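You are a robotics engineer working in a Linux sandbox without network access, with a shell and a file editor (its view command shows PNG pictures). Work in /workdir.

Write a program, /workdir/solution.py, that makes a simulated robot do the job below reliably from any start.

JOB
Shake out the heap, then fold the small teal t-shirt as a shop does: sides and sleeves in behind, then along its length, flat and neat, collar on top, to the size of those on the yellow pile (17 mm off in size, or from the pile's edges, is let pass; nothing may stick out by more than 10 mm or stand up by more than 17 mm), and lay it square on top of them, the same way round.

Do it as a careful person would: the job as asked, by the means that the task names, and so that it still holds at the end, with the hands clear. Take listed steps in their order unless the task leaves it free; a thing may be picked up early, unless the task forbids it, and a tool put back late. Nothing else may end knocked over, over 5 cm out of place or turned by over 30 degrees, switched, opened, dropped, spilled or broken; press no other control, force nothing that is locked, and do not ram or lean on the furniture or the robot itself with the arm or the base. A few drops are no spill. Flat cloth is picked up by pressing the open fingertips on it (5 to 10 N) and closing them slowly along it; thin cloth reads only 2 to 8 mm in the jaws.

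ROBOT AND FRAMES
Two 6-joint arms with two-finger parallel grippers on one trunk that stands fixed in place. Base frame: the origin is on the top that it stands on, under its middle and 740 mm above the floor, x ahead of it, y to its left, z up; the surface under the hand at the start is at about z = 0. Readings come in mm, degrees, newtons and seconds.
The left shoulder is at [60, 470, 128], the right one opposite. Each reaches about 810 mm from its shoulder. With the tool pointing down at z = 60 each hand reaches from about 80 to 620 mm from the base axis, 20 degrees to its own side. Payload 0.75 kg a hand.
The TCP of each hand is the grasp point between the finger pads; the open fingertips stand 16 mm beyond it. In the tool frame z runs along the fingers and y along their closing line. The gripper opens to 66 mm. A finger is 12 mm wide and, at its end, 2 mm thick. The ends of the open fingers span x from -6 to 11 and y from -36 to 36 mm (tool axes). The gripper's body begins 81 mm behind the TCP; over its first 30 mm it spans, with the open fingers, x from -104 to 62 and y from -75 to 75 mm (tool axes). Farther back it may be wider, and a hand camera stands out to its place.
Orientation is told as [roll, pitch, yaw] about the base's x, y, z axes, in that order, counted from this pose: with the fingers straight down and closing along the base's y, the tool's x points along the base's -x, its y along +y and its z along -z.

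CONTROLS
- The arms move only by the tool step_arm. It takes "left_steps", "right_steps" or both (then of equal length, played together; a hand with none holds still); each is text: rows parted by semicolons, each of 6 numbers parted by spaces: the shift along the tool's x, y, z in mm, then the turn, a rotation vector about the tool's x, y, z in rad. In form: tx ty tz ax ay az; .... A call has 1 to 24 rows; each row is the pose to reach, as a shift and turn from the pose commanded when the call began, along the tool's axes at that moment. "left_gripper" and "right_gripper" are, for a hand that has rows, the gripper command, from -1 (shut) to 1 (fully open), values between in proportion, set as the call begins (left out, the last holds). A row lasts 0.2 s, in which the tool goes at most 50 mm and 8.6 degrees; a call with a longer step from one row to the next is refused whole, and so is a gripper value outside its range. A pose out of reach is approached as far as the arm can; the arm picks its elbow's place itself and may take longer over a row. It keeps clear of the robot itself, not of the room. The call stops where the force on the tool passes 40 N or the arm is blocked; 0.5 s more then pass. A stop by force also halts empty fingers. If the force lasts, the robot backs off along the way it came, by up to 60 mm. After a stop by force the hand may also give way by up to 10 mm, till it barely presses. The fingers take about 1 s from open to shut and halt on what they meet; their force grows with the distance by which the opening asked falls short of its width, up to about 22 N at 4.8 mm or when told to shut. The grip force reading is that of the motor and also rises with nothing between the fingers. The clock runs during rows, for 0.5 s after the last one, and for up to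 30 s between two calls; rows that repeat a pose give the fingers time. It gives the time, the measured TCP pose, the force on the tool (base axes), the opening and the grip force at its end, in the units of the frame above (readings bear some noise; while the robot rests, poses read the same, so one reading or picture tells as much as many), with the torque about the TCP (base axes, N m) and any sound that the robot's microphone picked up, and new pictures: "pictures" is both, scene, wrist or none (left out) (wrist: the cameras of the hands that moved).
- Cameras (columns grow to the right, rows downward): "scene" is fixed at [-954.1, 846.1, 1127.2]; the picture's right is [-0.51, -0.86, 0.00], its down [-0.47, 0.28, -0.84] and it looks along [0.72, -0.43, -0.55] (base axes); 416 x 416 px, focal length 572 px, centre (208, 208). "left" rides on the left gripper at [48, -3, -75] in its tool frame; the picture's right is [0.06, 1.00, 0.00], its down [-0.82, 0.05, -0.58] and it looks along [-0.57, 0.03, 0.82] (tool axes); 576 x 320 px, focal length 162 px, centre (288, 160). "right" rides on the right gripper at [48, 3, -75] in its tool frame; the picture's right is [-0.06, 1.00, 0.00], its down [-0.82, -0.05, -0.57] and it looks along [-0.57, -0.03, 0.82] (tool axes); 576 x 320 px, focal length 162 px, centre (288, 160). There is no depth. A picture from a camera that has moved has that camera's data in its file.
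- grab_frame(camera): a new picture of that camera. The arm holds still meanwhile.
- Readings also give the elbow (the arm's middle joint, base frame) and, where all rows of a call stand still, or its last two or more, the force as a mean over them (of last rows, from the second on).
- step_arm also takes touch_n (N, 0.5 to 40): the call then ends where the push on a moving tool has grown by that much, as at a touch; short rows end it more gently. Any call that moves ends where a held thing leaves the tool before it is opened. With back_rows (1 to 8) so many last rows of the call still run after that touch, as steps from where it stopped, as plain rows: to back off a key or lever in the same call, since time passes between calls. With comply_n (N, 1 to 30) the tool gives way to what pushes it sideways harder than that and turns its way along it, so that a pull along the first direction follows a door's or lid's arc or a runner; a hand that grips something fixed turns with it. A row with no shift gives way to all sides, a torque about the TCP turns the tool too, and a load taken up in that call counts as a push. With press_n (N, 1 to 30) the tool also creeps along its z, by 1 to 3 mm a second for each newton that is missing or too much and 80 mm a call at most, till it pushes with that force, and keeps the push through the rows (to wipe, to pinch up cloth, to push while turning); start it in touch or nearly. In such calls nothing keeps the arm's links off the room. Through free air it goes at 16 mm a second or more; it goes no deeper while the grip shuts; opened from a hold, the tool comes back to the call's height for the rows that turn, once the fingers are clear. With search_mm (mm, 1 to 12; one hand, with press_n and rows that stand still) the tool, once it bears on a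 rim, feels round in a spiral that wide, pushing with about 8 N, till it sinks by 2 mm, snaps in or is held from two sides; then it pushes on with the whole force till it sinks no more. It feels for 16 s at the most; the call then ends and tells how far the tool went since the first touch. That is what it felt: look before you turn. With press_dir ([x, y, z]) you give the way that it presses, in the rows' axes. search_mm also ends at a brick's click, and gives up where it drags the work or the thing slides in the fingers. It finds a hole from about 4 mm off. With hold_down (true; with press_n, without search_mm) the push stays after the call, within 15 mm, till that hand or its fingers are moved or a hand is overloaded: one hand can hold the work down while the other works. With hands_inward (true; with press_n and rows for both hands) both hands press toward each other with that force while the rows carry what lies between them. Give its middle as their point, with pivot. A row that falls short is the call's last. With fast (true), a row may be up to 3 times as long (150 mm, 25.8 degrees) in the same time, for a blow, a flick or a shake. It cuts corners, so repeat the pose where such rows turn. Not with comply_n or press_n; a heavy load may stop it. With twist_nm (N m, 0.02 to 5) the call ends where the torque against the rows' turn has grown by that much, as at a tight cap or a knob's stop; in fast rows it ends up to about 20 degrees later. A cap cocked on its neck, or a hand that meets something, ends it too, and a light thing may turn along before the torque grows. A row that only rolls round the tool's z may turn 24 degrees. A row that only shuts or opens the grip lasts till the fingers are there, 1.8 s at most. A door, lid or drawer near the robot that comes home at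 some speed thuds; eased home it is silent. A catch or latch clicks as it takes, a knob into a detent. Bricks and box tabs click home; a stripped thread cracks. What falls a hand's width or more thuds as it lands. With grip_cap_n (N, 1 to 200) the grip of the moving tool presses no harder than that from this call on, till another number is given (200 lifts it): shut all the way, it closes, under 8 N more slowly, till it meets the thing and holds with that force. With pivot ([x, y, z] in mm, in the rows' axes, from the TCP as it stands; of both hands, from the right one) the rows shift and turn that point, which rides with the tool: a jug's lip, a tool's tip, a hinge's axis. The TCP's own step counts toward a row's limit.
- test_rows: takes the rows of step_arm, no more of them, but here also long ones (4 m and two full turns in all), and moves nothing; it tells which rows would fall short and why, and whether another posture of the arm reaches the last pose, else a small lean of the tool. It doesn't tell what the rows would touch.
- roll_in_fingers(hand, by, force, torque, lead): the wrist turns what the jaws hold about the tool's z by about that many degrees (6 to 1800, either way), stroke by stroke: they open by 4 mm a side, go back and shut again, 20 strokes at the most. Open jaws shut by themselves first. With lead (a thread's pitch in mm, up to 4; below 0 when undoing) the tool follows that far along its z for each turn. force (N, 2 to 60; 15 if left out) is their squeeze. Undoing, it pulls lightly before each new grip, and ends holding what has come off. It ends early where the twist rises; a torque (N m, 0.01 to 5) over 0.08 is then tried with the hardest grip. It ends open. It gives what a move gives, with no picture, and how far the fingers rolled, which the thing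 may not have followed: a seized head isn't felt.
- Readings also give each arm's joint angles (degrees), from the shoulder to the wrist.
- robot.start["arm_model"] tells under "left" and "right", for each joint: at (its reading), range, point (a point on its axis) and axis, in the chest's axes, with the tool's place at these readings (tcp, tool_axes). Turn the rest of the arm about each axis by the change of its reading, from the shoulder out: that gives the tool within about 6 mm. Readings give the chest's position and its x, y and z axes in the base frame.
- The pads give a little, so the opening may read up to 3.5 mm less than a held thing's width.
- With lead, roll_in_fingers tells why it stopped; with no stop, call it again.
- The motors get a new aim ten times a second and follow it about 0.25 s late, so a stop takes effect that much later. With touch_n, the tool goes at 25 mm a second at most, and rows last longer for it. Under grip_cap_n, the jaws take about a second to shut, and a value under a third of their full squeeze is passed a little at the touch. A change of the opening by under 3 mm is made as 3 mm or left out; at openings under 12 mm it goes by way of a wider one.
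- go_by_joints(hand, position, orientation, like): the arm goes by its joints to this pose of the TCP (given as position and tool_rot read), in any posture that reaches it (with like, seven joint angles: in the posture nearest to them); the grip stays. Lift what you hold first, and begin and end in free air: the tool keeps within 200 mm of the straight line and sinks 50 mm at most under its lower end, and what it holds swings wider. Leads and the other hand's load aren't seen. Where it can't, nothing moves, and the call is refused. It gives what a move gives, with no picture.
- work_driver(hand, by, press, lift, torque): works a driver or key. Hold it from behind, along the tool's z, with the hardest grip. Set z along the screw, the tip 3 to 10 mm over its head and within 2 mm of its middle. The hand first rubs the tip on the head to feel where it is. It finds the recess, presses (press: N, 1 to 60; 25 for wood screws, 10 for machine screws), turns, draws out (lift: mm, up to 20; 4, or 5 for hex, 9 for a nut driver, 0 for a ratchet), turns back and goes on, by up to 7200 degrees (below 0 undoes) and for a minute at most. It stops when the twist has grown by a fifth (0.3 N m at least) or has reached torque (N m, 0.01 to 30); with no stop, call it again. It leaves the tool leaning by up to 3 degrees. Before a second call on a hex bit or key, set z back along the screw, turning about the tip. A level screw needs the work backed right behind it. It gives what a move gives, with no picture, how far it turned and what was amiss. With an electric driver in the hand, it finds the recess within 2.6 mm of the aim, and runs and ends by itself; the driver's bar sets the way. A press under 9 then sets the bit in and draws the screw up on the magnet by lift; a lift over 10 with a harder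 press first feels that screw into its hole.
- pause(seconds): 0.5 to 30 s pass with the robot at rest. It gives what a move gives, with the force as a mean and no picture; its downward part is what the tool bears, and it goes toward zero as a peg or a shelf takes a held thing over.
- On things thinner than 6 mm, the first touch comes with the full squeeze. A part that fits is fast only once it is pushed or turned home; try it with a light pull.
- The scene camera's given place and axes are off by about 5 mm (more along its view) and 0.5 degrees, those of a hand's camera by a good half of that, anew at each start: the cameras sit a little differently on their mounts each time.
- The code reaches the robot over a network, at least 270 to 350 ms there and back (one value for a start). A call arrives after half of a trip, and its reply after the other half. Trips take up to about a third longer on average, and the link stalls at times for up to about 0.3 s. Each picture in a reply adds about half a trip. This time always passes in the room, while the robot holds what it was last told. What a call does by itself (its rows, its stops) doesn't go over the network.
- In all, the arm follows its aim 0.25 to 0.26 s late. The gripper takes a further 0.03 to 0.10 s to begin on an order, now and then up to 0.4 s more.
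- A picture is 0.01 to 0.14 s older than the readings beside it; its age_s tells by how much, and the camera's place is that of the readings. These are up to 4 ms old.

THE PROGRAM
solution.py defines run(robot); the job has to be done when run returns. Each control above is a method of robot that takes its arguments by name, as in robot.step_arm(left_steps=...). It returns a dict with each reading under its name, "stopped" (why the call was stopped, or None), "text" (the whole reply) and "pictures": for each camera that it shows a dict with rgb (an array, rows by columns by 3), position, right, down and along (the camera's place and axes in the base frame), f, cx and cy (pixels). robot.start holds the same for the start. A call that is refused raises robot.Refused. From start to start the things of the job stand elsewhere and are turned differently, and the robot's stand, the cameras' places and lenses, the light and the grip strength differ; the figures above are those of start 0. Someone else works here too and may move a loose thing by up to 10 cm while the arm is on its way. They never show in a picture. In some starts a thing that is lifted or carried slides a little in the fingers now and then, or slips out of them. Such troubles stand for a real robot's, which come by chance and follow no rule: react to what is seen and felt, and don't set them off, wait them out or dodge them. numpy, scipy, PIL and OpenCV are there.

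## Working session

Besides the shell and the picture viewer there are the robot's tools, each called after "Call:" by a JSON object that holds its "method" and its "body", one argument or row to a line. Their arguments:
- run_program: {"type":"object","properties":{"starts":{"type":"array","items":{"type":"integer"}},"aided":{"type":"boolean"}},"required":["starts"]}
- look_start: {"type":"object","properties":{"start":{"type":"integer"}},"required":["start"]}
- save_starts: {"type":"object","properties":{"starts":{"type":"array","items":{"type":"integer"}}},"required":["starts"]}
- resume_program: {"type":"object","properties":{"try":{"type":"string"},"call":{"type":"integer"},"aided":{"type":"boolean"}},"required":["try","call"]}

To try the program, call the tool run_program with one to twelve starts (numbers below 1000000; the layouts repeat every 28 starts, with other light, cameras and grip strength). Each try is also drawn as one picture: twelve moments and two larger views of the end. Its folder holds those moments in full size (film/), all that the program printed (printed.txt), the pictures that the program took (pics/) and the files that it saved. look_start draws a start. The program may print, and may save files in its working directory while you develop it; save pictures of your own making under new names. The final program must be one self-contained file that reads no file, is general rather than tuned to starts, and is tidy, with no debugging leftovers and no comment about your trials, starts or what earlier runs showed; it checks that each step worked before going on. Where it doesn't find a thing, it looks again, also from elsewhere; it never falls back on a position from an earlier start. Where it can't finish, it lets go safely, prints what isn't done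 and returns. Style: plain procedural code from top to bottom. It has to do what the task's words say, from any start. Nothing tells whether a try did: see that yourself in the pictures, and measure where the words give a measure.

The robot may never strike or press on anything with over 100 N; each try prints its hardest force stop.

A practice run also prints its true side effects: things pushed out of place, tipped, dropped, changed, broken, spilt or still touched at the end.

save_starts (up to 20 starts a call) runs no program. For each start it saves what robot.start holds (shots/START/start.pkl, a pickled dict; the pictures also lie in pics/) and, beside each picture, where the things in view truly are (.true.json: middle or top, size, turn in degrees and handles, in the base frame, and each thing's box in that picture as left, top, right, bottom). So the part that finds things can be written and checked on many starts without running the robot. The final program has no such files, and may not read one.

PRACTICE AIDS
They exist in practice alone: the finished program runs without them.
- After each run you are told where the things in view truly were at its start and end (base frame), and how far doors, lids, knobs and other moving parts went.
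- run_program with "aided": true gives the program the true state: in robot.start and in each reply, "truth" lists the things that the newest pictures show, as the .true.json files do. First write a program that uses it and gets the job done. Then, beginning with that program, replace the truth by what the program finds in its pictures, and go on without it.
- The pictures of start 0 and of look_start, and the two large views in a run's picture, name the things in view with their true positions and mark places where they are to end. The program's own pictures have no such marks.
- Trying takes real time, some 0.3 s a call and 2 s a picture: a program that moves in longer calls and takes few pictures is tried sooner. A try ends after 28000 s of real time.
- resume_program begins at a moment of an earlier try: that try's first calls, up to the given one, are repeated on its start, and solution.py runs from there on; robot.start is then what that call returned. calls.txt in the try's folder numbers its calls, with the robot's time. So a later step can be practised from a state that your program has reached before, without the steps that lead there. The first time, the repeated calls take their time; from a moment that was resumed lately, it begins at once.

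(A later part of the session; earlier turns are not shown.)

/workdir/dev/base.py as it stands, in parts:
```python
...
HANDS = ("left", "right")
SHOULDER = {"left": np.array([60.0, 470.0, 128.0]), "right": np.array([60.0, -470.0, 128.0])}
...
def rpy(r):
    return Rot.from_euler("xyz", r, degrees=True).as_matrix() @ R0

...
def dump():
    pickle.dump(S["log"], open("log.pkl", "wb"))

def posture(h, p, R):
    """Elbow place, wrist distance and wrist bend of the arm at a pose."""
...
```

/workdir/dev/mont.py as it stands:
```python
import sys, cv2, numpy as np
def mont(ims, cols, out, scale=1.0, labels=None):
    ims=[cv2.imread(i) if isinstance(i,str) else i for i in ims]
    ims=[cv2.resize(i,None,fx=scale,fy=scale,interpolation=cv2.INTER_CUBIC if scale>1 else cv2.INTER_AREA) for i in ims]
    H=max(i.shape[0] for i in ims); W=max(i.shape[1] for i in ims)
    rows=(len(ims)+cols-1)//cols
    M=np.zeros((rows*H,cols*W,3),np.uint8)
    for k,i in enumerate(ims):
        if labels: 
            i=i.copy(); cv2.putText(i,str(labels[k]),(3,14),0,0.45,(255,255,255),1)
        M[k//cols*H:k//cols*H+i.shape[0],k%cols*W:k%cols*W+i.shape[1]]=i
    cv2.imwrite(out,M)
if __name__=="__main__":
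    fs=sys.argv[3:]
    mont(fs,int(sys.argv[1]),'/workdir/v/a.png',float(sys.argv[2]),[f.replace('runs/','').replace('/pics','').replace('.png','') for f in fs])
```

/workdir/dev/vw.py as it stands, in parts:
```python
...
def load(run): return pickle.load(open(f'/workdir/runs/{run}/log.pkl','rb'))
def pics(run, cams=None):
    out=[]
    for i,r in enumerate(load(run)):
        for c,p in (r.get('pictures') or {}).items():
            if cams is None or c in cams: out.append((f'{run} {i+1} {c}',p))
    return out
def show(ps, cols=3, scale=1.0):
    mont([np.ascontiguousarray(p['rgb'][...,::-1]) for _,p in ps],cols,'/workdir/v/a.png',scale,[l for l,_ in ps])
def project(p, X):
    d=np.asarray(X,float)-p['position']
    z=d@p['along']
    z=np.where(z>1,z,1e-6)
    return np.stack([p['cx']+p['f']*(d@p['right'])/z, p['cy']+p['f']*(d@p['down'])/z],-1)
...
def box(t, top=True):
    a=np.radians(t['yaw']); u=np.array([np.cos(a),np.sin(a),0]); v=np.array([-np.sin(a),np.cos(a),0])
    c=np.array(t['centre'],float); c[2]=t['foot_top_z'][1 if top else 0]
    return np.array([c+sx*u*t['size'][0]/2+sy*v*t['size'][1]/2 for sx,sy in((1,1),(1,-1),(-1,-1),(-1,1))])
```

Call:
{"method": "run_program", "body": {
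  "starts": [0,1,2,3,4,5,6,7,8,11,18,24],
  "aided": true
}}

```text
start 0: the program ran to its end; ended at 66 s after 27 calls; force stops 0; side effects: none; picture: runs/009_start0/film.png
truly, at the start (base frame, mm): small teal t-shirt middle [190.0, 198.0, 37.0], its own corners (two of the hem, then the upper outer ends) [[197.0, 131.0, 1.0], [188.0, 189.0, 2.0], [297.0, 232.0, 1.0], [116.0, 143.0, 1.0]], the middle of its top edge [213.0, 241.0, 7.0], 18% lying open; washing basket middle [416.0, 529.0, 45.0], turned -178.0 degrees; folded yellow t-shirt middle [185.0, -220.0, 39.0], turned -89.0 degrees; folded yellow t-shirt middle [183.0, -217.0, 18.0], turned -92.0 degrees; right ironing board middle [182.0, -217.0, 4.0], turned -91.0 degrees
truly, at the end (base frame, mm): small teal t-shirt middle [190.0, 198.0, 37.0], its own corners (two of the hem, then the upper outer ends) [[197.0, 131.0, 1.0], [188.0, 189.0, 2.0], [297.0, 232.0, 1.0], [116.0, 143.0, 1.0]], the middle of its top edge [213.0, 241.0, 7.0], 18% lying open; folded yellow t-shirt middle [185.0, -220.0, 39.0], turned -89.0 degrees; right ironing board middle [182.0, -217.0, 4.0], turned -91.0 degrees; folded yellow t-shirt middle [183.0, -217.0, 18.0], turned -92.0 degrees; washing basket middle [416.0, 529.0, 45.0], turned -178.0 degrees

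start 1: the program ran to its end; ended at 68 s after 27 calls; force stops 0; side effects: none; picture: runs/009_start1/film.png
truly, at the start (base frame, mm): small teal t-shirt middle [140.0, 148.0, 37.0], its own corners (two of the hem, then the upper outer ends) [[147.0, 81.0, 1.0], [138.0, 139.0, 2.0], [247.0, 182.0, 1.0], [66.0, 93.0, 1.0]], the middle of its top edge [163.0, 191.0, 7.0], 18% lying open; washing basket middle [345.0, 474.0, 45.0], turned 177.0 degrees; folded yellow t-shirt middle [99.0, -222.0, 39.0], turned -83.0 degrees; folded yellow t-shirt middle [99.0, -215.0, 18.0], turned -86.0 degrees; right ironing board middle [96.0, -220.0, 4.0], turned -84.0 degrees
truly, at the end (base frame, mm): small teal t-shirt middle [140.0, 148.0, 37.0], its own corners (two of the hem, then the upper outer ends) [[147.0, 81.0, 1.0], [138.0, 139.0, 2.0], [247.0, 182.0, 1.0], [66.0, 93.0, 1.0]], the middle of its top edge [163.0, 191.0, 7.0], 18% lying open; folded yellow t-shirt middle [99.0, -222.0, 39.0], turned -83.0 degrees; right ironing board middle [96.0, -220.0, 4.0], turned -84.0 degrees; folded yellow t-shirt middle [99.0, -215.0, 18.0], turned -86.0 degrees; washing basket middle [345.0, 474.0, 45.0], turned 177.0 degrees

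start 2: the program ran to its end; ended at 67 s after 27 calls; force stops 0; side effects: none; picture: runs/009_start2/film.png
truly, at the start (base frame, mm): small teal t-shirt middle [170.0, 182.0, 37.0], its own corners (two of the hem, then the upper outer ends) [[163.0, 249.0, 1.0], [172.0, 191.0, 2.0], [63.0, 148.0, 1.0], [244.0, 237.0, 1.0]], the middle of its top edge [147.0, 139.0, 7.0], 18% lying open; washing basket middle [337.0, 509.0, 45.0], turned -174.0 degrees; folded yellow t-shirt middle [96.0, -226.0, 39.0], turned -107.0 degrees; folded yellow t-shirt middle [94.0, -221.0, 18.0], turned -110.0 degrees; right ironing board middle [94.0, -222.0, 4.0], turned -109.0 degrees
truly, at the end (base frame, mm): small teal t-shirt middle [170.0, 182.0, 37.0], its own corners (two of the hem, then the upper outer ends) [[163.0, 249.0, 1.0], [172.0, 191.0, 2.0], [63.0, 148.0, 1.0], [244.0, 237.0, 1.0]], the middle of its top edge [147.0, 139.0, 7.0], 18% lying open; folded yellow t-shirt middle [96.0, -226.0, 39.0], turned -107.0 degrees; right ironing board middle [94.0, -222.0, 4.0], turned -109.0 degrees; folded yellow t-shirt middle [94.0, -221.0, 18.0], turned -110.0 degrees; washing basket middle [337.0, 509.0, 45.0], turned -174.0 degrees

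start 3: the program ran to its end; ended at 69 s after 27 calls; force stops 0; side effects: none; picture: runs/009_start3/film.png
truly, at the start (base frame, mm): small teal t-shirt middle [220.0, 182.0, 37.0], its own corners (two of the hem, then the upper outer ends) [[213.0, 249.0, 1.0], [222.0, 191.0, 2.0], [113.0, 148.0, 1.0], [294.0, 237.0, 1.0]], the middle of its top edge [197.0, 139.0, 7.0], 18% lying open; washing basket middle [337.0, 538.0, 45.0], turned 177.0 degrees; folded yellow t-shirt middle [199.0, -222.0, 39.0], turned -94.0 degrees; folded yellow t-shirt middle [197.0, -223.0, 18.0], turned -96.0 degrees; right ironing board middle [196.0, -219.0, 4.0], turned -95.0 degrees
truly, at the end (base frame, mm): small teal t-shirt middle [220.0, 182.0, 37.0], its own corners (two of the hem, then the upper outer ends) [[213.0, 249.0, 1.0], [222.0, 191.0, 2.0], [113.0, 148.0, 1.0], [294.0, 237.0, 1.0]], the middle of its top edge [197.0, 139.0, 7.0], 18% lying open; folded yellow t-shirt middle [199.0, -222.0, 39.0], turned -94.0 degrees; right ironing board middle [196.0, -219.0, 4.0], turned -95.0 degrees; folded yellow t-shirt middle [197.0, -223.0, 18.0], turned -96.0 degrees; washing basket middle [337.0, 538.0, 45.0], turned 177.0 degrees

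start 4: the program ran to its end; ended at 69 s after 27 calls; force stops 0; side effects: none; picture: runs/009_start4/film.png
truly, at the start (base frame, mm): small teal t-shirt middle [220.0, 182.0, 37.0], its own corners (two of the hem, then the upper outer ends) [[213.0, 249.0, 1.0], [222.0, 191.0, 2.0], [113.0, 148.0, 1.0], [294.0, 237.0, 1.0]], the middle of its top edge [197.0, 139.0, 7.0], 18% lying open; washing basket middle [327.0, 503.0, 45.0], turned -173.0 degrees; folded yellow t-shirt middle [180.0, -235.0, 39.0], turned -95.0 degrees; folded yellow t-shirt middle [179.0, -236.0, 18.0], turned -98.0 degrees; right ironing board middle [178.0, -231.0, 4.0], turned -97.0 degrees
truly, at the end (base frame, mm): small teal t-shirt middle [220.0, 182.0, 37.0], its own corners (two of the hem, then the upper outer ends) [[213.0, 249.0, 1.0], [222.0, 191.0, 2.0], [113.0, 148.0, 1.0], [294.0, 237.0, 1.0]], the middle of its top edge [197.0, 139.0, 7.0], 18% lying open; folded yellow t-shirt middle [180.0, -235.0, 39.0], turned -95.0 degrees; right ironing board middle [178.0, -231.0, 4.0], turned -97.0 degrees; folded yellow t-shirt middle [179.0, -236.0, 18.0], turned -98.0 degrees; washing basket middle [327.0, 503.0, 45.0], turned -173.0 degrees

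start 5: the program ran to its end; ended at 67 s after 27 calls; force stops 0; side effects: none; picture: runs/009_start5/film.png
truly, at the start (base frame, mm): small teal t-shirt middle [190.0, 148.0, 37.0], its own corners (two of the hem, then the upper outer ends) [[197.0, 81.0, 1.0], [188.0, 139.0, 2.0], [297.0, 182.0, 1.0], [116.0, 93.0, 1.0]], the middle of its top edge [213.0, 191.0, 7.0], 18% lying open; washing basket middle [344.0, 456.0, 45.0], turned 180.0 degrees; folded yellow t-shirt middle [169.0, -223.0, 39.0], turned -99.0 degrees; folded yellow t-shirt middle [168.0, -225.0, 18.0], turned -101.0 degrees; right ironing board middle [167.0, -219.0, 4.0], turned -100.0 degrees
truly, at the end (base frame, mm): small teal t-shirt middle [190.0, 148.0, 37.0], its own corners (two of the hem, then the upper outer ends) [[197.0, 81.0, 1.0], [188.0, 139.0, 2.0], [297.0, 182.0, 1.0], [116.0, 93.0, 1.0]], the middle of its top edge [213.0, 191.0, 7.0], 18% lying open; folded yellow t-shirt middle [169.0, -223.0, 39.0], turned -99.0 degrees; right ironing board middle [167.0, -219.0, 4.0], turned -100.0 degrees; folded yellow t-shirt middle [168.0, -225.0, 18.0], turned -101.0 degrees; washing basket middle [344.0, 456.0, 45.0], turned 180.0 degrees

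start 6: the program ran to its end; ended at 68 s after 27 calls; force stops 0; side effects: none; picture: runs/009_start6/film.png
truly, at the start (base frame, mm): small teal t-shirt middle [220.0, 182.0, 37.0], its own corners (two of the hem, then the upper outer ends) [[213.0, 249.0, 1.0], [222.0, 191.0, 2.0], [113.0, 148.0, 1.0], [294.0, 237.0, 1.0]], the middle of its top edge [197.0, 139.0, 7.0], 18% lying open; washing basket middle [405.0, 506.0, 45.0], turned -165.0 degrees; folded yellow t-shirt middle [173.0, -224.0, 39.0], turned -109.0 degrees; folded yellow t-shirt middle [172.0, -218.0, 18.0], turned -111.0 degrees; right ironing board middle [172.0, -220.0, 4.0], turned -110.0 degrees
truly, at the end (base frame, mm): small teal t-shirt middle [220.0, 182.0, 37.0], its own corners (two of the hem, then the upper outer ends) [[213.0, 249.0, 1.0], [222.0, 191.0, 2.0], [113.0, 148.0, 1.0], [294.0, 237.0, 1.0]], the middle of its top edge [197.0, 139.0, 7.0], 18% lying open; folded yellow t-shirt middle [173.0, -224.0, 39.0], turned -109.0 degrees; right ironing board middle [172.0, -220.0, 4.0], turned -110.0 degrees; folded yellow t-shirt middle [172.0, -218.0, 18.0], turned -111.0 degrees; washing basket middle [405.0, 506.0, 45.0], turned -165.0 degrees

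start 7: the program ran to its end; ended at 67 s after 27 calls; force stops 0; side effects: none; picture: runs/009_start7/film.png
truly, at the start (base frame, mm): small teal t-shirt middle [220.0, 182.0, 37.0], its own corners (two of the hem, then the upper outer ends) [[213.0, 249.0, 1.0], [222.0, 191.0, 2.0], [113.0, 148.0, 1.0], [294.0, 237.0, 1.0]], the middle of its top edge [197.0, 139.0, 7.0], 18% lying open; washing basket middle [349.0, 539.0, 45.0], turned 179.0 degrees; folded yellow t-shirt middle [151.0, -231.0, 39.0], turned -84.0 degrees; folded yellow t-shirt middle [151.0, -225.0, 18.0], turned -87.0 degrees; right ironing board middle [147.0, -228.0, 4.0], turned -85.0 degrees
truly, at the end (base frame, mm): small teal t-shirt middle [220.0, 182.0, 37.0], its own corners (two of the hem, then the upper outer ends) [[213.0, 249.0, 1.0], [222.0, 191.0, 2.0], [113.0, 148.0, 1.0], [294.0, 237.0, 1.0]], the middle of its top edge [197.0, 139.0, 7.0], 18% lying open; folded yellow t-shirt middle [151.0, -231.0, 39.0], turned -84.0 degrees; right ironing board middle [147.0, -228.0, 4.0], turned -85.0 degrees; folded yellow t-shirt middle [151.0, -225.0, 18.0], turned -87.0 degrees; washing basket middle [349.0, 539.0, 45.0], turned 179.0 degrees

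start 8: the program ran to its end; ended at 67 s after 27 calls; force stops 0; side effects: none; picture: runs/009_start8/film.png
truly, at the start (base frame, mm): small teal t-shirt middle [140.0, 148.0, 37.0], its own corners (two of the hem, then the upper outer ends) [[147.0, 81.0, 1.0], [138.0, 139.0, 2.0], [247.0, 182.0, 1.0], [66.0, 93.0, 1.0]], the middle of its top edge [163.0, 191.0, 7.0], 18% lying open; washing basket middle [325.0, 495.0, 45.0], turned 179.0 degrees; folded yellow t-shirt middle [151.0, -251.0, 39.0], turned -109.0 degrees; folded yellow t-shirt middle [149.0, -245.0, 18.0], turned -112.0 degrees; right ironing board middle [150.0, -247.0, 4.0], turned -110.0 degrees
truly, at the end (base frame, mm): small teal t-shirt middle [140.0, 148.0, 37.0], its own corners (two of the hem, then the upper outer ends) [[147.0, 81.0, 1.0], [138.0, 139.0, 2.0], [247.0, 182.0, 1.0], [66.0, 93.0, 1.0]], the middle of its top edge [163.0, 191.0, 7.0], 18% lying open; folded yellow t-shirt middle [151.0, -251.0, 39.0], turned -109.0 degrees; folded yellow t-shirt middle [149.0, -245.0, 18.0], turned -112.0 degrees; right ironing board middle [150.0, -247.0, 4.0], turned -110.0 degrees; washing basket middle [325.0, 495.0, 45.0], turned 179.0 degrees

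start 11: the program ran to its end; ended at 69 s after 27 calls; force stops 0; side effects: none; picture: runs/009_start11/film.png
truly, at the start (base frame, mm): small teal t-shirt middle [170.0, 132.0, 37.0], its own corners (two of the hem, then the upper outer ends) [[163.0, 199.0, 1.0], [172.0, 141.0, 2.0], [63.0, 98.0, 1.0], [244.0, 187.0, 1.0]], the middle of its top edge [147.0, 89.0, 7.0], 18% lying open; washing basket middle [340.0, 458.0, 45.0], turned 158.0 degrees; folded yellow t-shirt middle [152.0, -234.0, 39.0], turned -103.0 degrees; folded yellow t-shirt middle [150.0, -233.0, 18.0], turned -105.0 degrees; right ironing board middle [150.0, -230.0, 4.0], turned -104.0 degrees
truly, at the end (base frame, mm): small teal t-shirt middle [170.0, 132.0, 37.0], its own corners (two of the hem, then the upper outer ends) [[163.0, 199.0, 1.0], [172.0, 141.0, 2.0], [63.0, 98.0, 1.0], [244.0, 187.0, 1.0]], the middle of its top edge [147.0, 89.0, 7.0], 18% lying open; folded yellow t-shirt middle [152.0, -234.0, 39.0], turned -103.0 degrees; right ironing board middle [150.0, -230.0, 4.0], turned -104.0 degrees; folded yellow t-shirt middle [150.0, -233.0, 18.0], turned -105.0 degrees; washing basket middle [340.0, 458.0, 45.0], turned 158.0 degrees

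start 18: the program ran to its end; ended at 69 s after 27 calls; force stops 0; side effects: none; picture: runs/009_start18/film.png
truly, at the start (base frame, mm): small teal t-shirt middle [190.0, 198.0, 37.0], its own corners (two of the hem, then the upper outer ends) [[197.0, 131.0, 1.0], [188.0, 189.0, 2.0], [297.0, 232.0, 1.0], [116.0, 143.0, 1.0]], the middle of its top edge [213.0, 241.0, 7.0], 18% lying open; washing basket middle [416.0, 521.0, 45.0], turned 166.0 degrees; folded yellow t-shirt middle [174.0, -232.0, 39.0], turned -104.0 degrees; folded yellow t-shirt middle [173.0, -230.0, 18.0], turned -107.0 degrees; right ironing board middle [172.0, -228.0, 4.0], turned -106.0 degrees
truly, at the end (base frame, mm): small teal t-shirt middle [190.0, 198.0, 37.0], its own corners (two of the hem, then the upper outer ends) [[197.0, 131.0, 1.0], [188.0, 189.0, 2.0], [297.0, 232.0, 1.0], [116.0, 143.0, 1.0]], the middle of its top edge [213.0, 241.0, 7.0], 18% lying open; folded yellow t-shirt middle [174.0, -232.0, 39.0], turned -104.0 degrees; right ironing board middle [172.0, -228.0, 4.0], turned -106.0 degrees; folded yellow t-shirt middle [173.0, -230.0, 18.0], turned -107.0 degrees; washing basket middle [416.0, 521.0, 45.0], turned 166.0 degrees

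start 24: the program ran to its end; ended at 68 s after 27 calls; force stops 0; side effects: none; picture: runs/009_start24/film.png
truly, at the start (base frame, mm): small teal t-shirt middle [120.0, 182.0, 37.0], its own corners (two of the hem, then the upper outer ends) [[113.0, 249.0, 1.0], [122.0, 191.0, 2.0], [13.0, 148.0, 1.0], [194.0, 237.0, 1.0]], the middle of its top edge [97.0, 139.0, 7.0], 18% lying open; washing basket middle [321.0, 522.0, 45.0], turned -177.0 degrees; folded yellow t-shirt middle [87.0, -221.0, 39.0], turned -73.0 degrees; folded yellow t-shirt middle [85.0, -213.0, 18.0], turned -76.0 degrees
truly, at the end (base frame, mm): small teal t-shirt middle [120.0, 182.0, 37.0], its own corners (two of the hem, then the upper outer ends) [[113.0, 249.0, 1.0], [122.0, 191.0, 2.0], [13.0, 148.0, 1.0], [194.0, 237.0, 1.0]], the middle of its top edge [97.0, 139.0, 7.0], 18% lying open; folded yellow t-shirt middle [87.0, -221.0, 39.0], turned -73.0 degrees; right ironing board middle [83.0, -219.0, 4.0], turned -74.0 degrees; folded yellow t-shirt middle [85.0, -213.0, 18.0], turned -76.0 degrees; washing basket middle [321.0, 522.0, 45.0], turned -177.0 degrees
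```

```bash
cd /workdir; for d in runs/009*; do echo $d $(tail -1 $d/trace.txt | cut -c1-40) $(grep -c 'out of' $d/trace.txt); done; grep -v TRUTH runs/009_start1/trace.txt | cut -c1-250 | tail -16; python3 -c "
import sys; sys.path.insert(0,'dev')
from vw import *
p=pics('009_start1',['left','right']); show(p[2:26],4,0.8)"
```

```text
runs/009_start0 [28] t=65.6 real=78 stop=None l:[379.0, 0
runs/009_start1 [28] t=68.2 real=79 stop=None l:[377.4, 0
runs/009_start11 [28] t=69.1 real=76 stop=None l:[377.5, 0
runs/009_start18 [28] t=68.4 real=73 stop=None l:[377.9, 0
runs/009_start2 [28] t=67.0 real=74 stop=None l:[376.8, 0
runs/009_start24 [28] t=67.7 real=75 stop=None l:[380.4, 0
runs/009_start3 [28] t=68.6 real=75 stop=None l:[378.5, 0
runs/009_start4 [28] t=68.4 real=79 stop=None l:[377.0, 0
runs/009_start5 [28] t=66.4 real=71 stop=None l:[376.7, 0
runs/009_start6 [28] t=68.0 real=81 stop=None l:[377.7, 0
runs/009_start7 [28] t=67.2 real=74 stop=None l:[378.8, 0
runs/009_start8 [28] t=67.1 real=78 stop=None l:[378.2, 0
[13]  t=42.4 real=53 stop=None l:[420.4, 197.4, 65.3] [-0.2, -10.4, -37.0] F[0.5, -0.1, 2.9] o66.0 g0.0 r:[418.0, -152.3, 97.9] [-0.4, -9.3, 41.7] F[-5.4, -4.4, 0.4] o66.0 g0.0
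[14]  t=44.0 real=55 stop=None l:[419.9, 199.0, 53.9] [-0.1, -13.7, -37.0] F[6.0, -5.6, -1.6] o66.0 g0.1 r:[451.0, -150.0, 62.3] [-0.6, -14.7, 39.7] F[-0.2, 0.6, 2.1] o66.0 g0.0
[15]  t=45.0 real=56 stop=None l:[421.0, 198.4, 35.2] [-0.1, -15.2, -37.1] F[0.5, -0.5, 2.7] o66.0 g0.0 r:[451.2, -149.7, 33.2] [-0.6, -14.9, 39.7] F[1.2, 0.3, 2.4] o66.0 g0.1
[16]  t=47.0 real=58 stop=stopped in row 5 (left hand): the force on the tool changed by as much as was asked; the commanded pose now lies on the row's line, as far along as the tool got l:[421.1, 198.6, 18.6] [-0.1, -15.3, -36.8] F[0.3, 0.7, 0.9] o6
[17]  t=49.4 real=61 stop=stopped in row 5 (right hand): the force on the tool changed by as much as was asked; the commanded pose now lies on the row's line, as far along as the tool got l:[420.2, 199.1, 18.7] [-0.1, -14.9, -37.0] F[-1.3, 1.3, -0.3]
[18]  t=50.6 real=62 stop=None l:[416.1, 201.9, 50.5] [-0.1, -13.7, -37.1] F[0.1, -0.7, -3.9] o66.0 g0.1 r:[446.8, -153.2, 48.6] [-0.4, -13.5, 39.5] F[1.0, -0.8, -3.3] o66.0 g0.0
[19]  t=52.4 real=64 stop=None l:[558.1, 251.6, 60.3] [-0.2, -14.6, -24.2] F[-8.3, 3.7, -0.4] o66.0 g0.1 r:[558.5, -122.2, 61.1] [0.0, -14.7, 34.9] F[-10.0, -6.4, -0.5] o66.0 g0.0
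[20]  t=53.4 real=64 stop=None l:[561.1, 250.0, 36.0] [-0.2, -14.9, -24.2] F[1.3, -0.3, 3.0] o66.0 g0.0 r:[559.3, -121.6, 35.8] [0.0, -15.0, 34.8] F[0.6, 0.7, 2.3] o66.0 g0.0
[21]  t=55.4 real=67 stop=stopped in row 5 (left hand): the force on the tool changed by as much as was asked; the commanded pose now lies on the row's line, as far along as the tool got l:[561.2, 249.2, 19.1] [-0.2, -15.1, -23.9] F[1.4, -0.9, 0.9] o
[22]  t=58.1 real=70 stop=stopped in row 5 (right hand): the force on the tool changed by as much as was asked; the commanded pose now lies on the row's line, as far along as the tool got l:[559.3, 250.2, 19.0] [0.0, -14.3, -24.1] F[3.6, -1.5, 1.1] o
[23]  t=59.3 real=71 stop=None l:[555.9, 252.2, 46.1] [0.0, -13.1, -23.7] F[1.0, 0.3, -3.2] o66.0 g0.0 r:[557.5, -122.6, 44.5] [-0.1, -13.2, 34.9] F[1.5, 2.0, -3.7] o66.0 g0.0
[24]  t=61.4 real=72 stop=None l:[378.0, 100.6, 54.3] [0.5, -13.3, -49.4] F[5.7, -6.7, -1.8] o66.0 g0.1 r:[400.1, -328.4, 61.3] [0.1, -14.2, 22.4] F[5.7, 1.7, -0.4] o66.0 g0.0
[25]  t=62.4 real=73 stop=None l:[379.6, 99.7, 37.6] [0.5, -14.7, -49.4] F[0.5, -0.8, 2.1] o66.0 g0.0 r:[399.8, -328.7, 39.3] [0.1, -15.3, 22.5] F[0.3, 1.7, 2.5] o66.0 g0.0
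[26]  t=64.5 real=76 stop=stopped in row 5 (left hand): the force on the tool changed by as much as was asked; the commanded pose now lies on the row's line, as far along as the tool got l:[379.8, 99.7, 17.9] [0.4, -14.8, -49.4] F[-1.9, 2.2, -1.1] o6
[27]  t=67.0 real=78 stop=stopped in row 5 (right hand): the force on the tool changed by as much as was asked; the commanded pose now lies on the row's line, as far along as the tool got l:[379.9, 99.7, 18.1] [0.5, -14.8, -49.4] F[-1.5, 1.6, -1.1] o
[28]  t=68.2 real=79 stop=None l:[377.4, 102.4, 48.9] [0.3, -14.1, -49.4] F[-0.1, -0.3, -4.1] o66.0 g0.1 r:[395.4, -331.3, 52.8] [0.1, -13.8, 22.1] F[0.9, -0.7, -4.2] o66.0 g0.2
```

View /workdir/v/a.png

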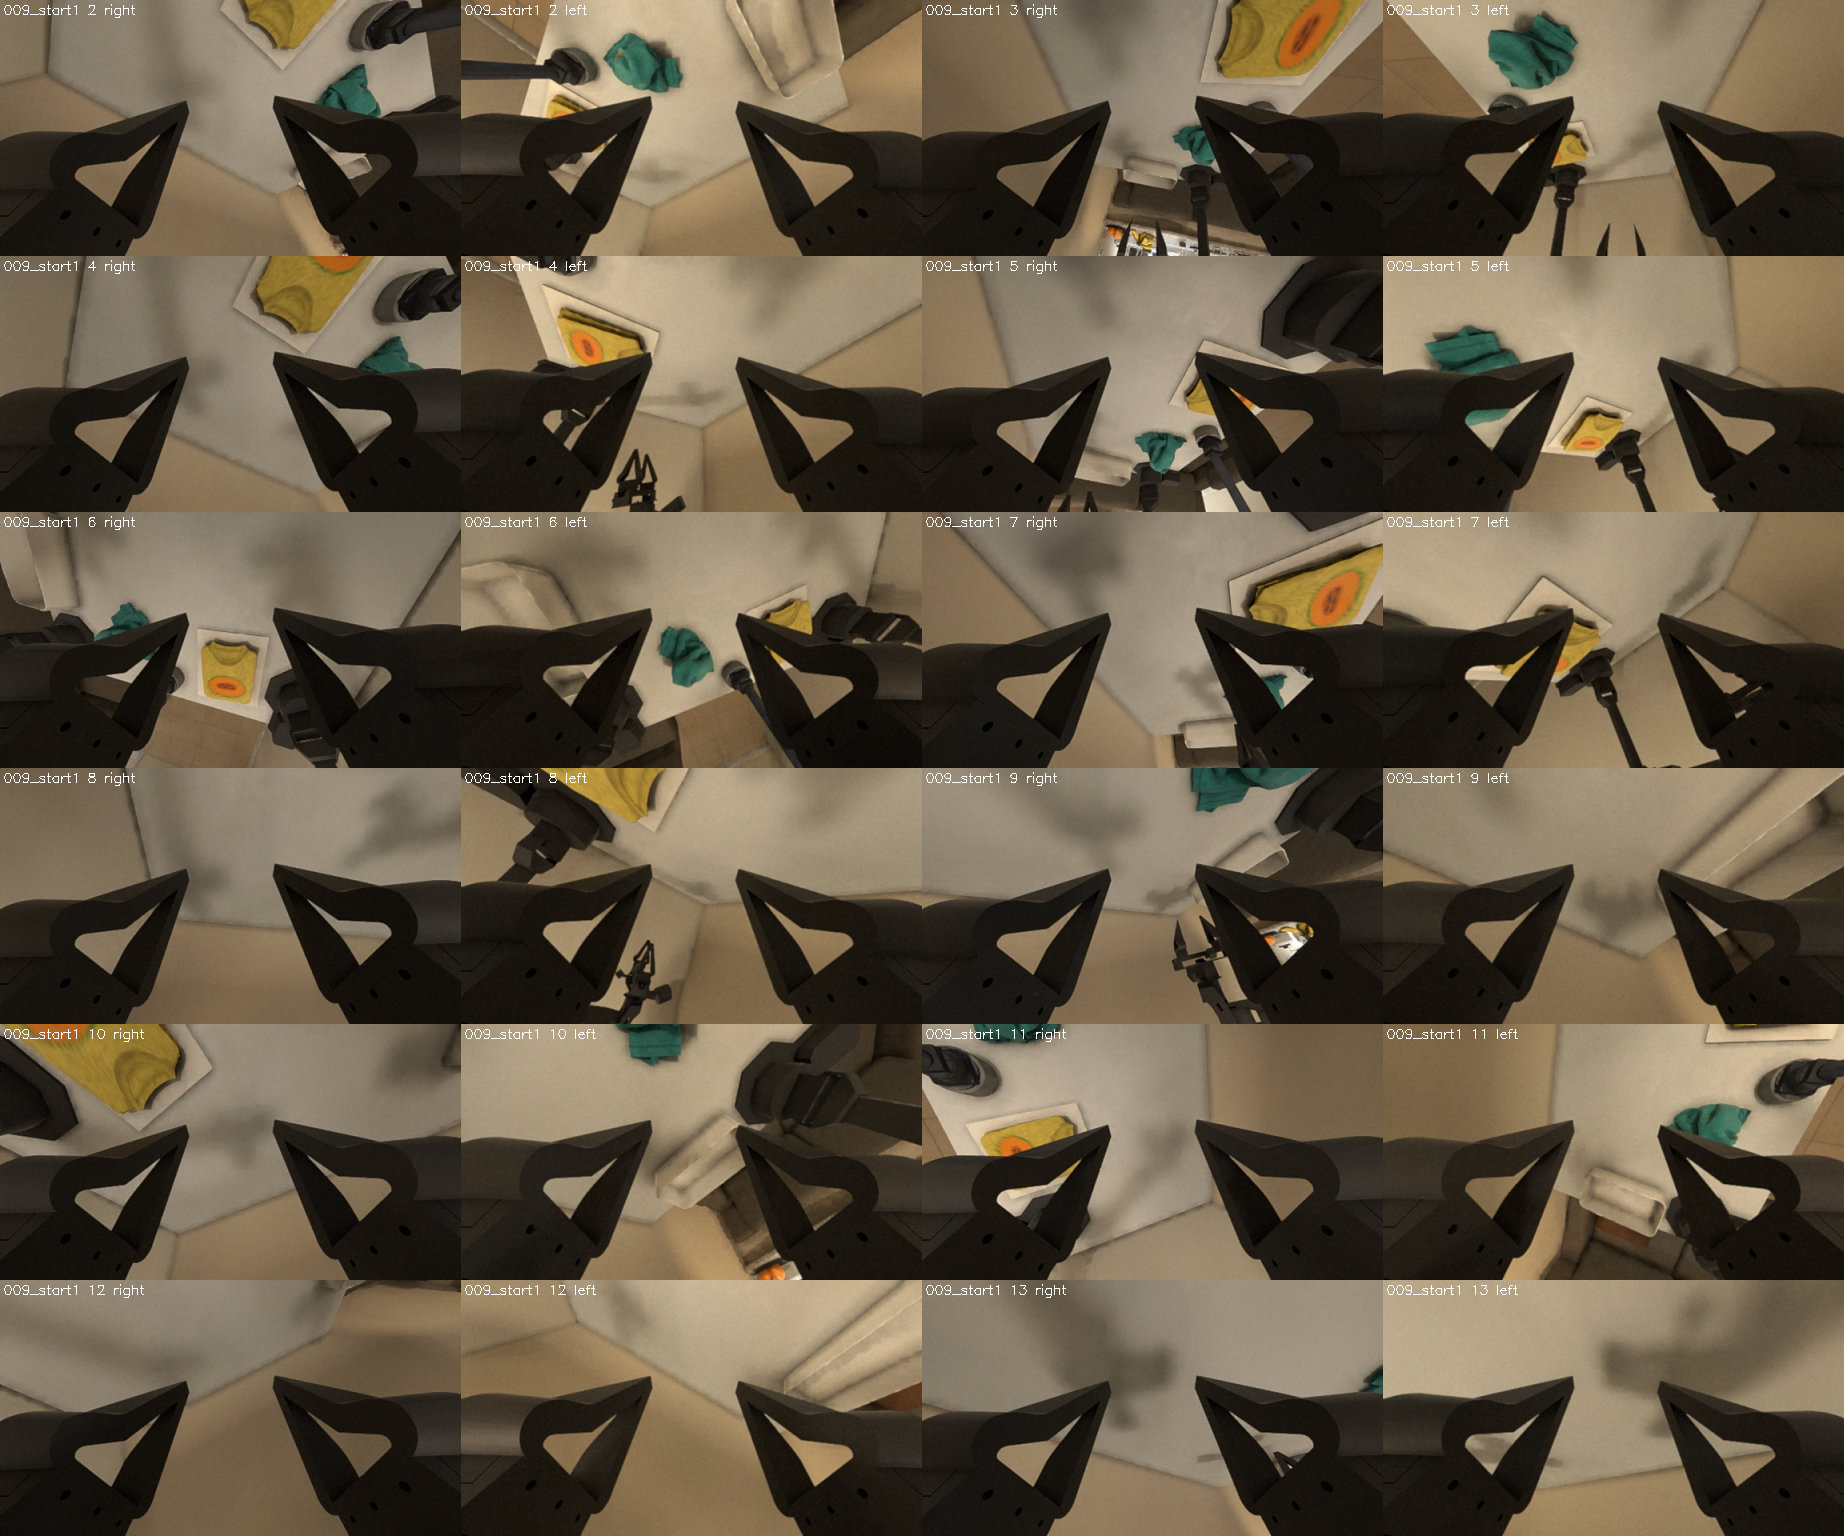

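```bash
cd /workdir
cat > dev/cal.py <<'EOF'
import sys; sys.path.insert(0,'/workdir/dev')
from vw import *
from base import *
from scipy.optimize import least_squares
from scipy.ndimage import map_coordinates
def axes(h,p,R):
    e,d,b=posture(h,p,R); w=p-199.7*R[:,2]; s=SHOULDER[h]
    v=w-s; side=np.array([-v[1],v[0],0]); side/=np.linalg.norm(side)
    f=(w-e)/np.linalg.norm(w-e); a=np.cross(f,R[:,2]); a/=np.linalg.norm(a)
    return [(s,np.array([0,0,1.])),(s,side),(e,side),(w,f),(w,a),(p,R[:,2])]
def corrected(pic,ax,R,dq,mount):
    C=np.stack([pic['right'],pic['down'],pic['along']],1); c=pic['position'].copy()
    C=Rot.from_rotvec(R@mount[:3]).as_matrix()@C; c=c+R@mount[3:6]
    for (o,a),d in list(zip(ax,dq))[::-1]:
        Q=Rot.from_rotvec(a*d).as_matrix(); C=Q@C; c=o+Q@(c-o)
    return dict(pic,position=c,right=C[:,0],down=C[:,1],along=C[:,2])
def views(run):
    out=[]
    for r in load(run):
        for h in HANDS:
            if h in (r.get('pictures') or {}):
                p=np.array(r[h+'_position']); R=rpy(r[h+'_tool_rot'])
                if p[2]>150: out.append(dict(h=h,pic=r['pictures'][h],p=p,R=R,ax=axes(h,p,R),q=r[h+'_joint angles']))
    return out
def things(run):
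    d={}
    for r in load(run):
        for t in r.get('truth',[]): d[t['name']+(str(int(t['centre'][2])) if 'yellow' in t['name'] else '')]=t
    return d
if __name__=='__main__':
    run=sys.argv[1]; V=views(run); T=things(run)
    B=box(T['right ironing board'])
    ims=[]
    for v in V[:20]:
        im=np.ascontiguousarray(v['pic']['rgb'][...,::-1])
        def line(a,b,col):
            X=np.linspace(a,b,60); ok=(X-v['pic']['position'])@v['pic']['along']>20
            for q in project(v['pic'],X[ok]): 
                if abs(q).max()<2000: cv2.circle(im,(int(q[0]),int(q[1])),0,col,-1)
        for i in range(4): line(B[i],B[i-1],(0,0,255))
        C=np.array([[-50,620,0],[760,620,0],[760,-590,0],[-50,-590,0]])
        for i in range(4): line(C[i],C[i-1],(0,255,0))
        ims.append(im)
    mont(ims[:12],3,'/workdir/v/a.png')
EOF
python3 dev/cal.py 009_start0
```

```text
(no output)
```

View /workdir/v/a.png

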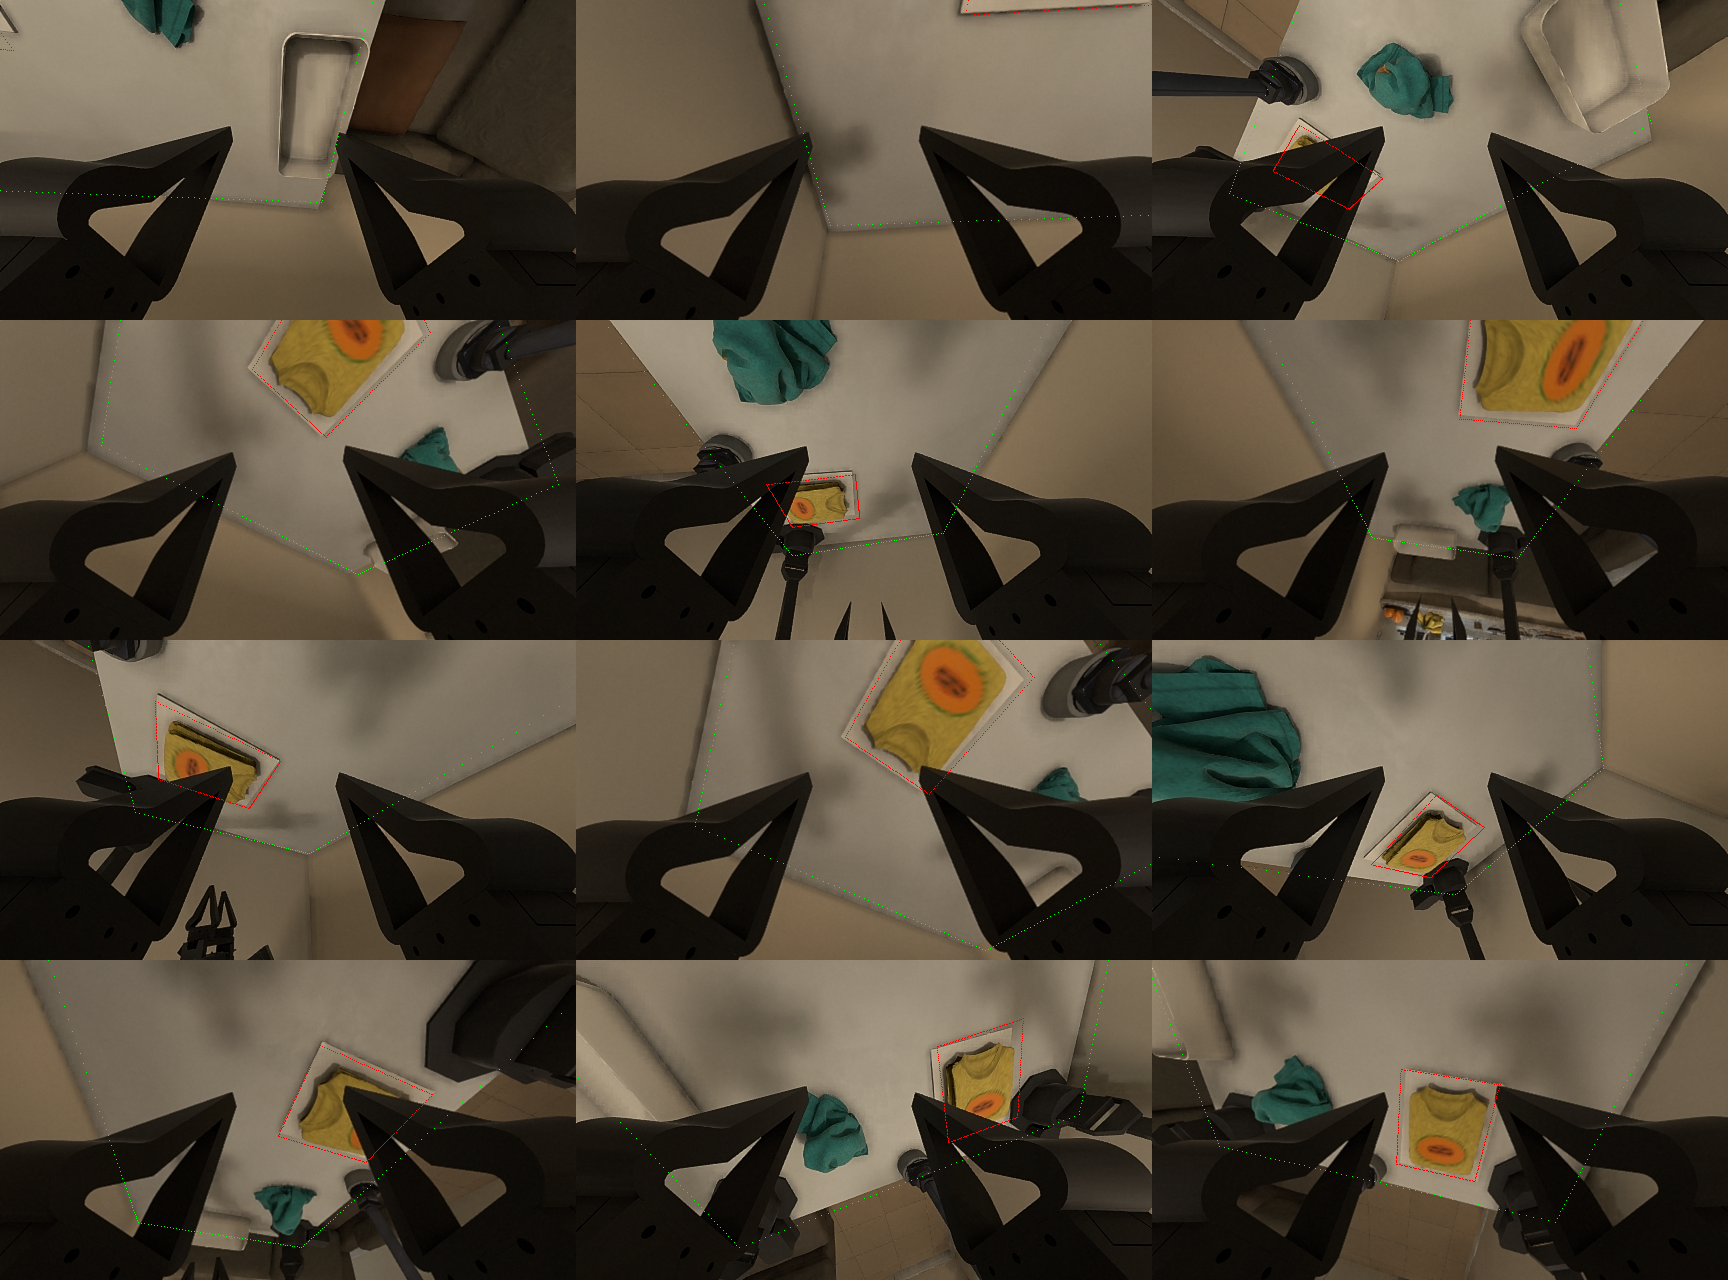

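```bash
cd /workdir; cat > dev/cal2.py <<'EOF'
from cal import *
import json
def fingermask(V,h):
    g=np.max([v['pic']['rgb'].max(2) for v in V if v['h']==h],0)
    m=(g<75).astype(np.uint8); m[:110]=0
    return cv2.dilate(m,np.ones((7,7),np.uint8))>0
def model(x,B):
    xf,yl,xb,yr,yaw=x
    Q=Rot.from_rotvec([0,0,yaw/1000]).as_matrix()
    C=np.array([[xf,yl,0],[xb,yl,0],[xb,yr,0],[xf,yr,0]])@Q.T
    segs=[(B[i-1],B[i],30,B.mean(0)) for i in range(4)]+[(C[3],C[0],80,C.mean(0)),(C[0],C[1],40,C.mean(0)),(C[1],C[2],50,C.mean(0))]
    P=[];D=[];I=[];K=[]
    for k,(a,b,n,c) in enumerate(segs):
        t=np.linspace(.05,.95,n)[:,None]; P.append(a+(b-a)*t); d=(b-a)/np.linalg.norm(b-a); D.append(np.tile(d,(n,1)))
        nn=np.array([-d[1],d[0],0]); nn*=np.sign(nn@(c-a)); I.append(np.tile(nn,(n,1))); K+= [k]*n
    return np.vstack(P),np.vstack(D),np.vstack(I),np.array(K)
def match(pic,fm,P,D,I,K,N):
    g=cv2.GaussianBlur(pic['rgb'].astype(np.float32),(0,0),0.7); b=np.log(g[...,2]+8)
    rgb=g; sat=(g.max(2)-g.min(2))/(g.max(2)+1)
    bad=fm|(cv2.dilate(((g[...,1]-g[...,0]>10)|(sat>0.62)|(g.max(2)<45)).astype(np.uint8),np.ones((3,3),np.uint8))>0)
    uv=project(pic,P); t=project(pic,P+D)-uv; t/=np.linalg.norm(t,axis=1,keepdims=True)+1e-9
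    n=np.stack([-t[:,1],t[:,0]],1); n*=np.sign(((project(pic,P+I)-uv)*n).sum(1))[:,None]
    ok=((P-pic['position'])@pic['along']>40)&(uv[:,0]>4)&(uv[:,0]<572)&(uv[:,1]>4)&(uv[:,1]<316)
    s=np.arange(-N,N+.01,.5); out=[]
    for i in np.where(ok)[0]:
        q=uv[i]+s[:,None]*n[i]-.5
        def smp(im,q): return map_coordinates(im,[q[:,1],q[:,0]],order=1,mode='nearest')
        gr=sum(smp(b,q+n[i]+k*t[i])-smp(b,q-n[i]+k*t[i]) for k in(-2,0,2))/3
        bd=smp(bad.astype(np.float32),q)>0
        if bd[len(s)//2]: continue
        gr[bd]=-1; j=gr.argmax()
        if gr[j]<0.04 or j in(0,len(s)-1) or bd[max(0,j-3):j+4].any(): continue
        o=s[j]+.25*(gr[j-1]-gr[j+1])/(gr[j-1]-2*gr[j]+gr[j+1]-1e-9)
        out.append((i,*(uv[i]+o*n[i]),*n[i]))
    return np.array(out).reshape(-1,5)
def solve(run,free=0.0):
    V=views(run); T=things(run); B0=box(T['right ironing board'])
    fm={h:fingermask(V,h) for h in HANDS}
    sp=pickle.load(open(f"/workdir/shots/{run.split('start')[1]}/start.pkl",'rb'))
    nv=len(V)
    x=np.zeros(24+6+6*nv); x[24:29]=[-60,625,740,-590,0]
    sig=np.r_[np.tile(np.r_[np.radians([1.5,1.5,1.5,3,3,3]),np.radians([.3]*3),[3]*3],2),[100]*4,20,.005,np.tile(np.r_[np.radians([1]*3),[4]*3]*max(free,1e-3),nv)]
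    x0=x.copy()
    def cams(x):
        o=[]
        for k,v in enumerate(V):
            y=x[:12] if v['h']=='left' else x[12:24]
            o.append(corrected(v['pic'],v['ax'],v['R'],y[:6],y[6:]+x[30+6*k:36+6*k]))
        return o
    def geo(x):
        c=B0.mean(0); return model(x[24:29],(B0-c)@Rot.from_rotvec([0,0,x[29]]).as_matrix().T+c)
    from scipy.sparse import lil_matrix
    for N in (22,14,8,5,3,2.5):
        G=geo(x); M=[match(c,fm[v['h']],*G,N if N<10 else N) for c,v in zip(cams(x),V)]
        def res(z):
            x=x0+z*sig; P,_,_,K=geo(x)
            return np.concatenate([((project(c,P[m[:,0].astype(int)])-m[:,1:3])*m[:,3:]).sum(1)*np.where(K[m[:,0].astype(int)]==6,.4,1) for c,m in zip(cams(x),M)])
        z=(x-x0)/sig
        for it in range(3):
            r=res(z); J=np.zeros((len(r),len(z))); off=np.cumsum([0]+[len(m) for m in M])
            for j in range(30):
                e=z.copy(); e[j]+=1e-3; J[:,j]=(res(e)-r)/1e-3
            for j in range(6):
                e=z.copy(); e[30+j::6]+=1e-3; d=(res(e)-r)/1e-3
                for k in range(nv): J[off[k]:off[k+1],30+6*k+j]=d[off[k]:off[k+1]]
            for _ in range(1):
                w=1/(1+(r/(N/5))**2)/max(1,N/4)**2
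                z=z-np.linalg.solve(J.T@(J*w[:,None])+np.eye(len(z)),J.T@(w*r)+z)
        x=x0+z*sig
    r=res(z)
    print(run,free,'n',len(r),'med %.2f'%np.median(abs(r)),'tab',x[24:29].round())
    for y in (x[:12],x[12:24]): print('    ',np.degrees(y[:6]).round(1),np.degrees(y[6:9]).round(1),y[9:].round(1))
    return V,cams(x),x,M
if __name__=='__main__':
    np.set_printoptions(suppress=True,linewidth=150)
    out={}
    for s in sys.argv[1:]:
        solve(f'009_start{s}',0)
        out[s]=solve(f'009_start{s}',.4)
        V,C,x,M=out[s]; e=x[30:].reshape(-1,6); print('    per-view rms',np.degrees(e[:,:3].std(0)).round(2),e[:,3:].std(0).round(1))
        pickle.dump(out[s],open(f'/workdir/dev/cal_{s}.pkl','wb'))
EOF
cd dev; time python3 cal2.py 0 1 2 3 4 6
```

```text
009_start0 0 n 1927 med 0.17 tab [ -54.  607.  794. -591.   -2.]
     [ 0.5 -0.3  0.2 -1.2 -0.1 -2.7] [-0.1 -0.3 -0. ] [ 3.7  1.9 -1.6]
     [-0.9 -0.3 -0.1  1.9 -0.3 -1. ] [-0.   0.1  0. ] [ 0.8 -0.7  2.3]
009_start0 0.4 n 1937 med 0.09 tab [ -56.  606.  790. -602.    2.]
     [ 0.9 -0.  -0.2 -1.5  0.3 -2.5] [-0.1 -0.3 -0. ] [ 3.3  1.4 -0.9]
     [-1.   0.1  0.1  2.  -0.6 -1.3] [ 0.1  0.  -0. ] [ 1.5 -0.8  0.2]
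    per-view rms [0.1  0.09 0.1 ] [0.5 0.5 0.6]
009_start1 0 n 1717 med 0.15 tab [-105.  584.  747. -580.    5.]
     [ 0.5 -0.  -0.8 -1.1  1.  -0.8] [-0.1 -0.2  0. ] [-0.8 -3.2 -1.9]
     [ 0.1 -0.8  1.1  0.9 -1.9 -2.8] [ 0.  -0.2 -0. ] [ 0.7 -0.4 -5.8]
009_start1 0.4 n 1719 med 0.08 tab [-106.  592.  748. -582.    5.]
     [ 0.5 -0.5 -0.5 -1.1  1.1 -1. ] [-0.  -0.2  0. ] [-0.  -2.6 -0.6]
     [ 0.1 -0.6 -0.1  1.  -1.  -2.9] [ 0.  -0.2 -0. ] [ 0.7 -0.2 -1. ]
    per-view rms [0.11 0.09 0.08] [0.5 0.4 0.4]
009_start2 0 n 1686 med 0.21 tab [-107.  632.  741. -591.    3.]
     [-0.4  0.1 -0.5  1.4  0.1  0. ] [0.  0.2 0. ] [-1.9 -2.2  4. ]
     [ 1.  -0.4  1.1 -1.  -2.9  0.7] [-0.  -0.1 -0. ] [ 3.9  3.6 -7.5]
009_start2 0.4 n 1679 med 0.09 tab [-106.  634.  743. -591.    1.]
     [-0.5  0.2 -0.6  1.5  0.1  0. ] [0. 0. 0.] [-0.7 -1.5  4. ]
     [ 1.1 -0.4 -0.1 -1.1 -1.6  0.9] [ 0. -0. -0.] [ 3.1  3.4 -2.7]
    per-view rms [0.13 0.1  0.07] [0.8 0.4 0.4]
009_start3 0 n 1897 med 0.19 tab [ -58.  618.  787. -588.    5.]
     [-0.5  0.8 -1.1  1.7  0.6 -1.3] [-0.2 -0.  -0. ] [ 3.1 -0.4 -2.7]
     [ 1.9  0.4  0.2 -3.8 -1.  -4.3] [-0.1  0.2 -0. ] [ 1.5  1.  -4.6]
009_start3 0.4 n 1904 med 0.09 tab [ -57.  631.  790. -590.    0.]
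     [-0.6  0.6 -1.1  2.   0.8 -1.2] [-0.3 -0.1 -0. ] [ 2.6  0.1 -1.7]
     [ 1.8  0.2  0.  -3.8 -0.7 -4.1] [-0.   0.1 -0. ] [ 1.4  1.1 -2.2]
    per-view rms [0.23 0.15 0.09] [0.6 0.6 0.5]
009_start4 0 n 1927 med 0.16 tab [ -55.  633.  793. -590.   -2.]
     [-0.3  0.1 -0.5  0.1 -0.7 -1.3] [ 0.2  0.  -0. ] [ 0.8 -0.6 -1.6]
     [-0.5 -0.7  0.6  2.3 -1.7  1.4] [ 0.3 -0.1 -0. ] [3.9 3.2 2. ]
009_start4 0.4 n 1931 med 0.08 tab [ -55.  634.  794. -589.   -3.]
     [-0.2 -0.1 -0.4  0.1 -0.6 -1.3] [ 0.2 -0.  -0. ] [ 0.8 -0.7 -0.8]
     [-0.3 -1.   1.1  2.1 -2.   1.6] [ 0.2 -0.   0. ] [4.1 2.1 0.1]
    per-view rms [0.08 0.08 0.08] [0.7 0.4 0.4]
009_start6 0 n 1846 med 0.17 tab [ -55.  633.  796. -593.    5.]
     [-0.3 -0.1 -0.6  1.4  0.6  2.8] [0.1 0.1 0. ] [-2.8 -0.9  2.4]
     [ 1.7  0.1 -0.6 -3.4 -0.3  0.9] [-0. -0.  0.] [ 4.6 -1.6 -3.8]
009_start6 0.4 n 1843 med 0.07 tab [ -56.  635.  796. -588.    3.]
     [-0.2  0.  -0.7  1.4  0.6  2.9] [ 0.1 -0.   0. ] [-1.8 -1.1  1.8]
     [ 1.5  0.1 -0.9 -3.4  0.   0.9] [0. 0. 0.] [ 4.5 -1.4 -2.5]
    per-view rms [0.09 0.08 0.06] [0.5 0.3 0.3]
real	2m28.674s
user	2m47.910s
sys	0m2.489s
```

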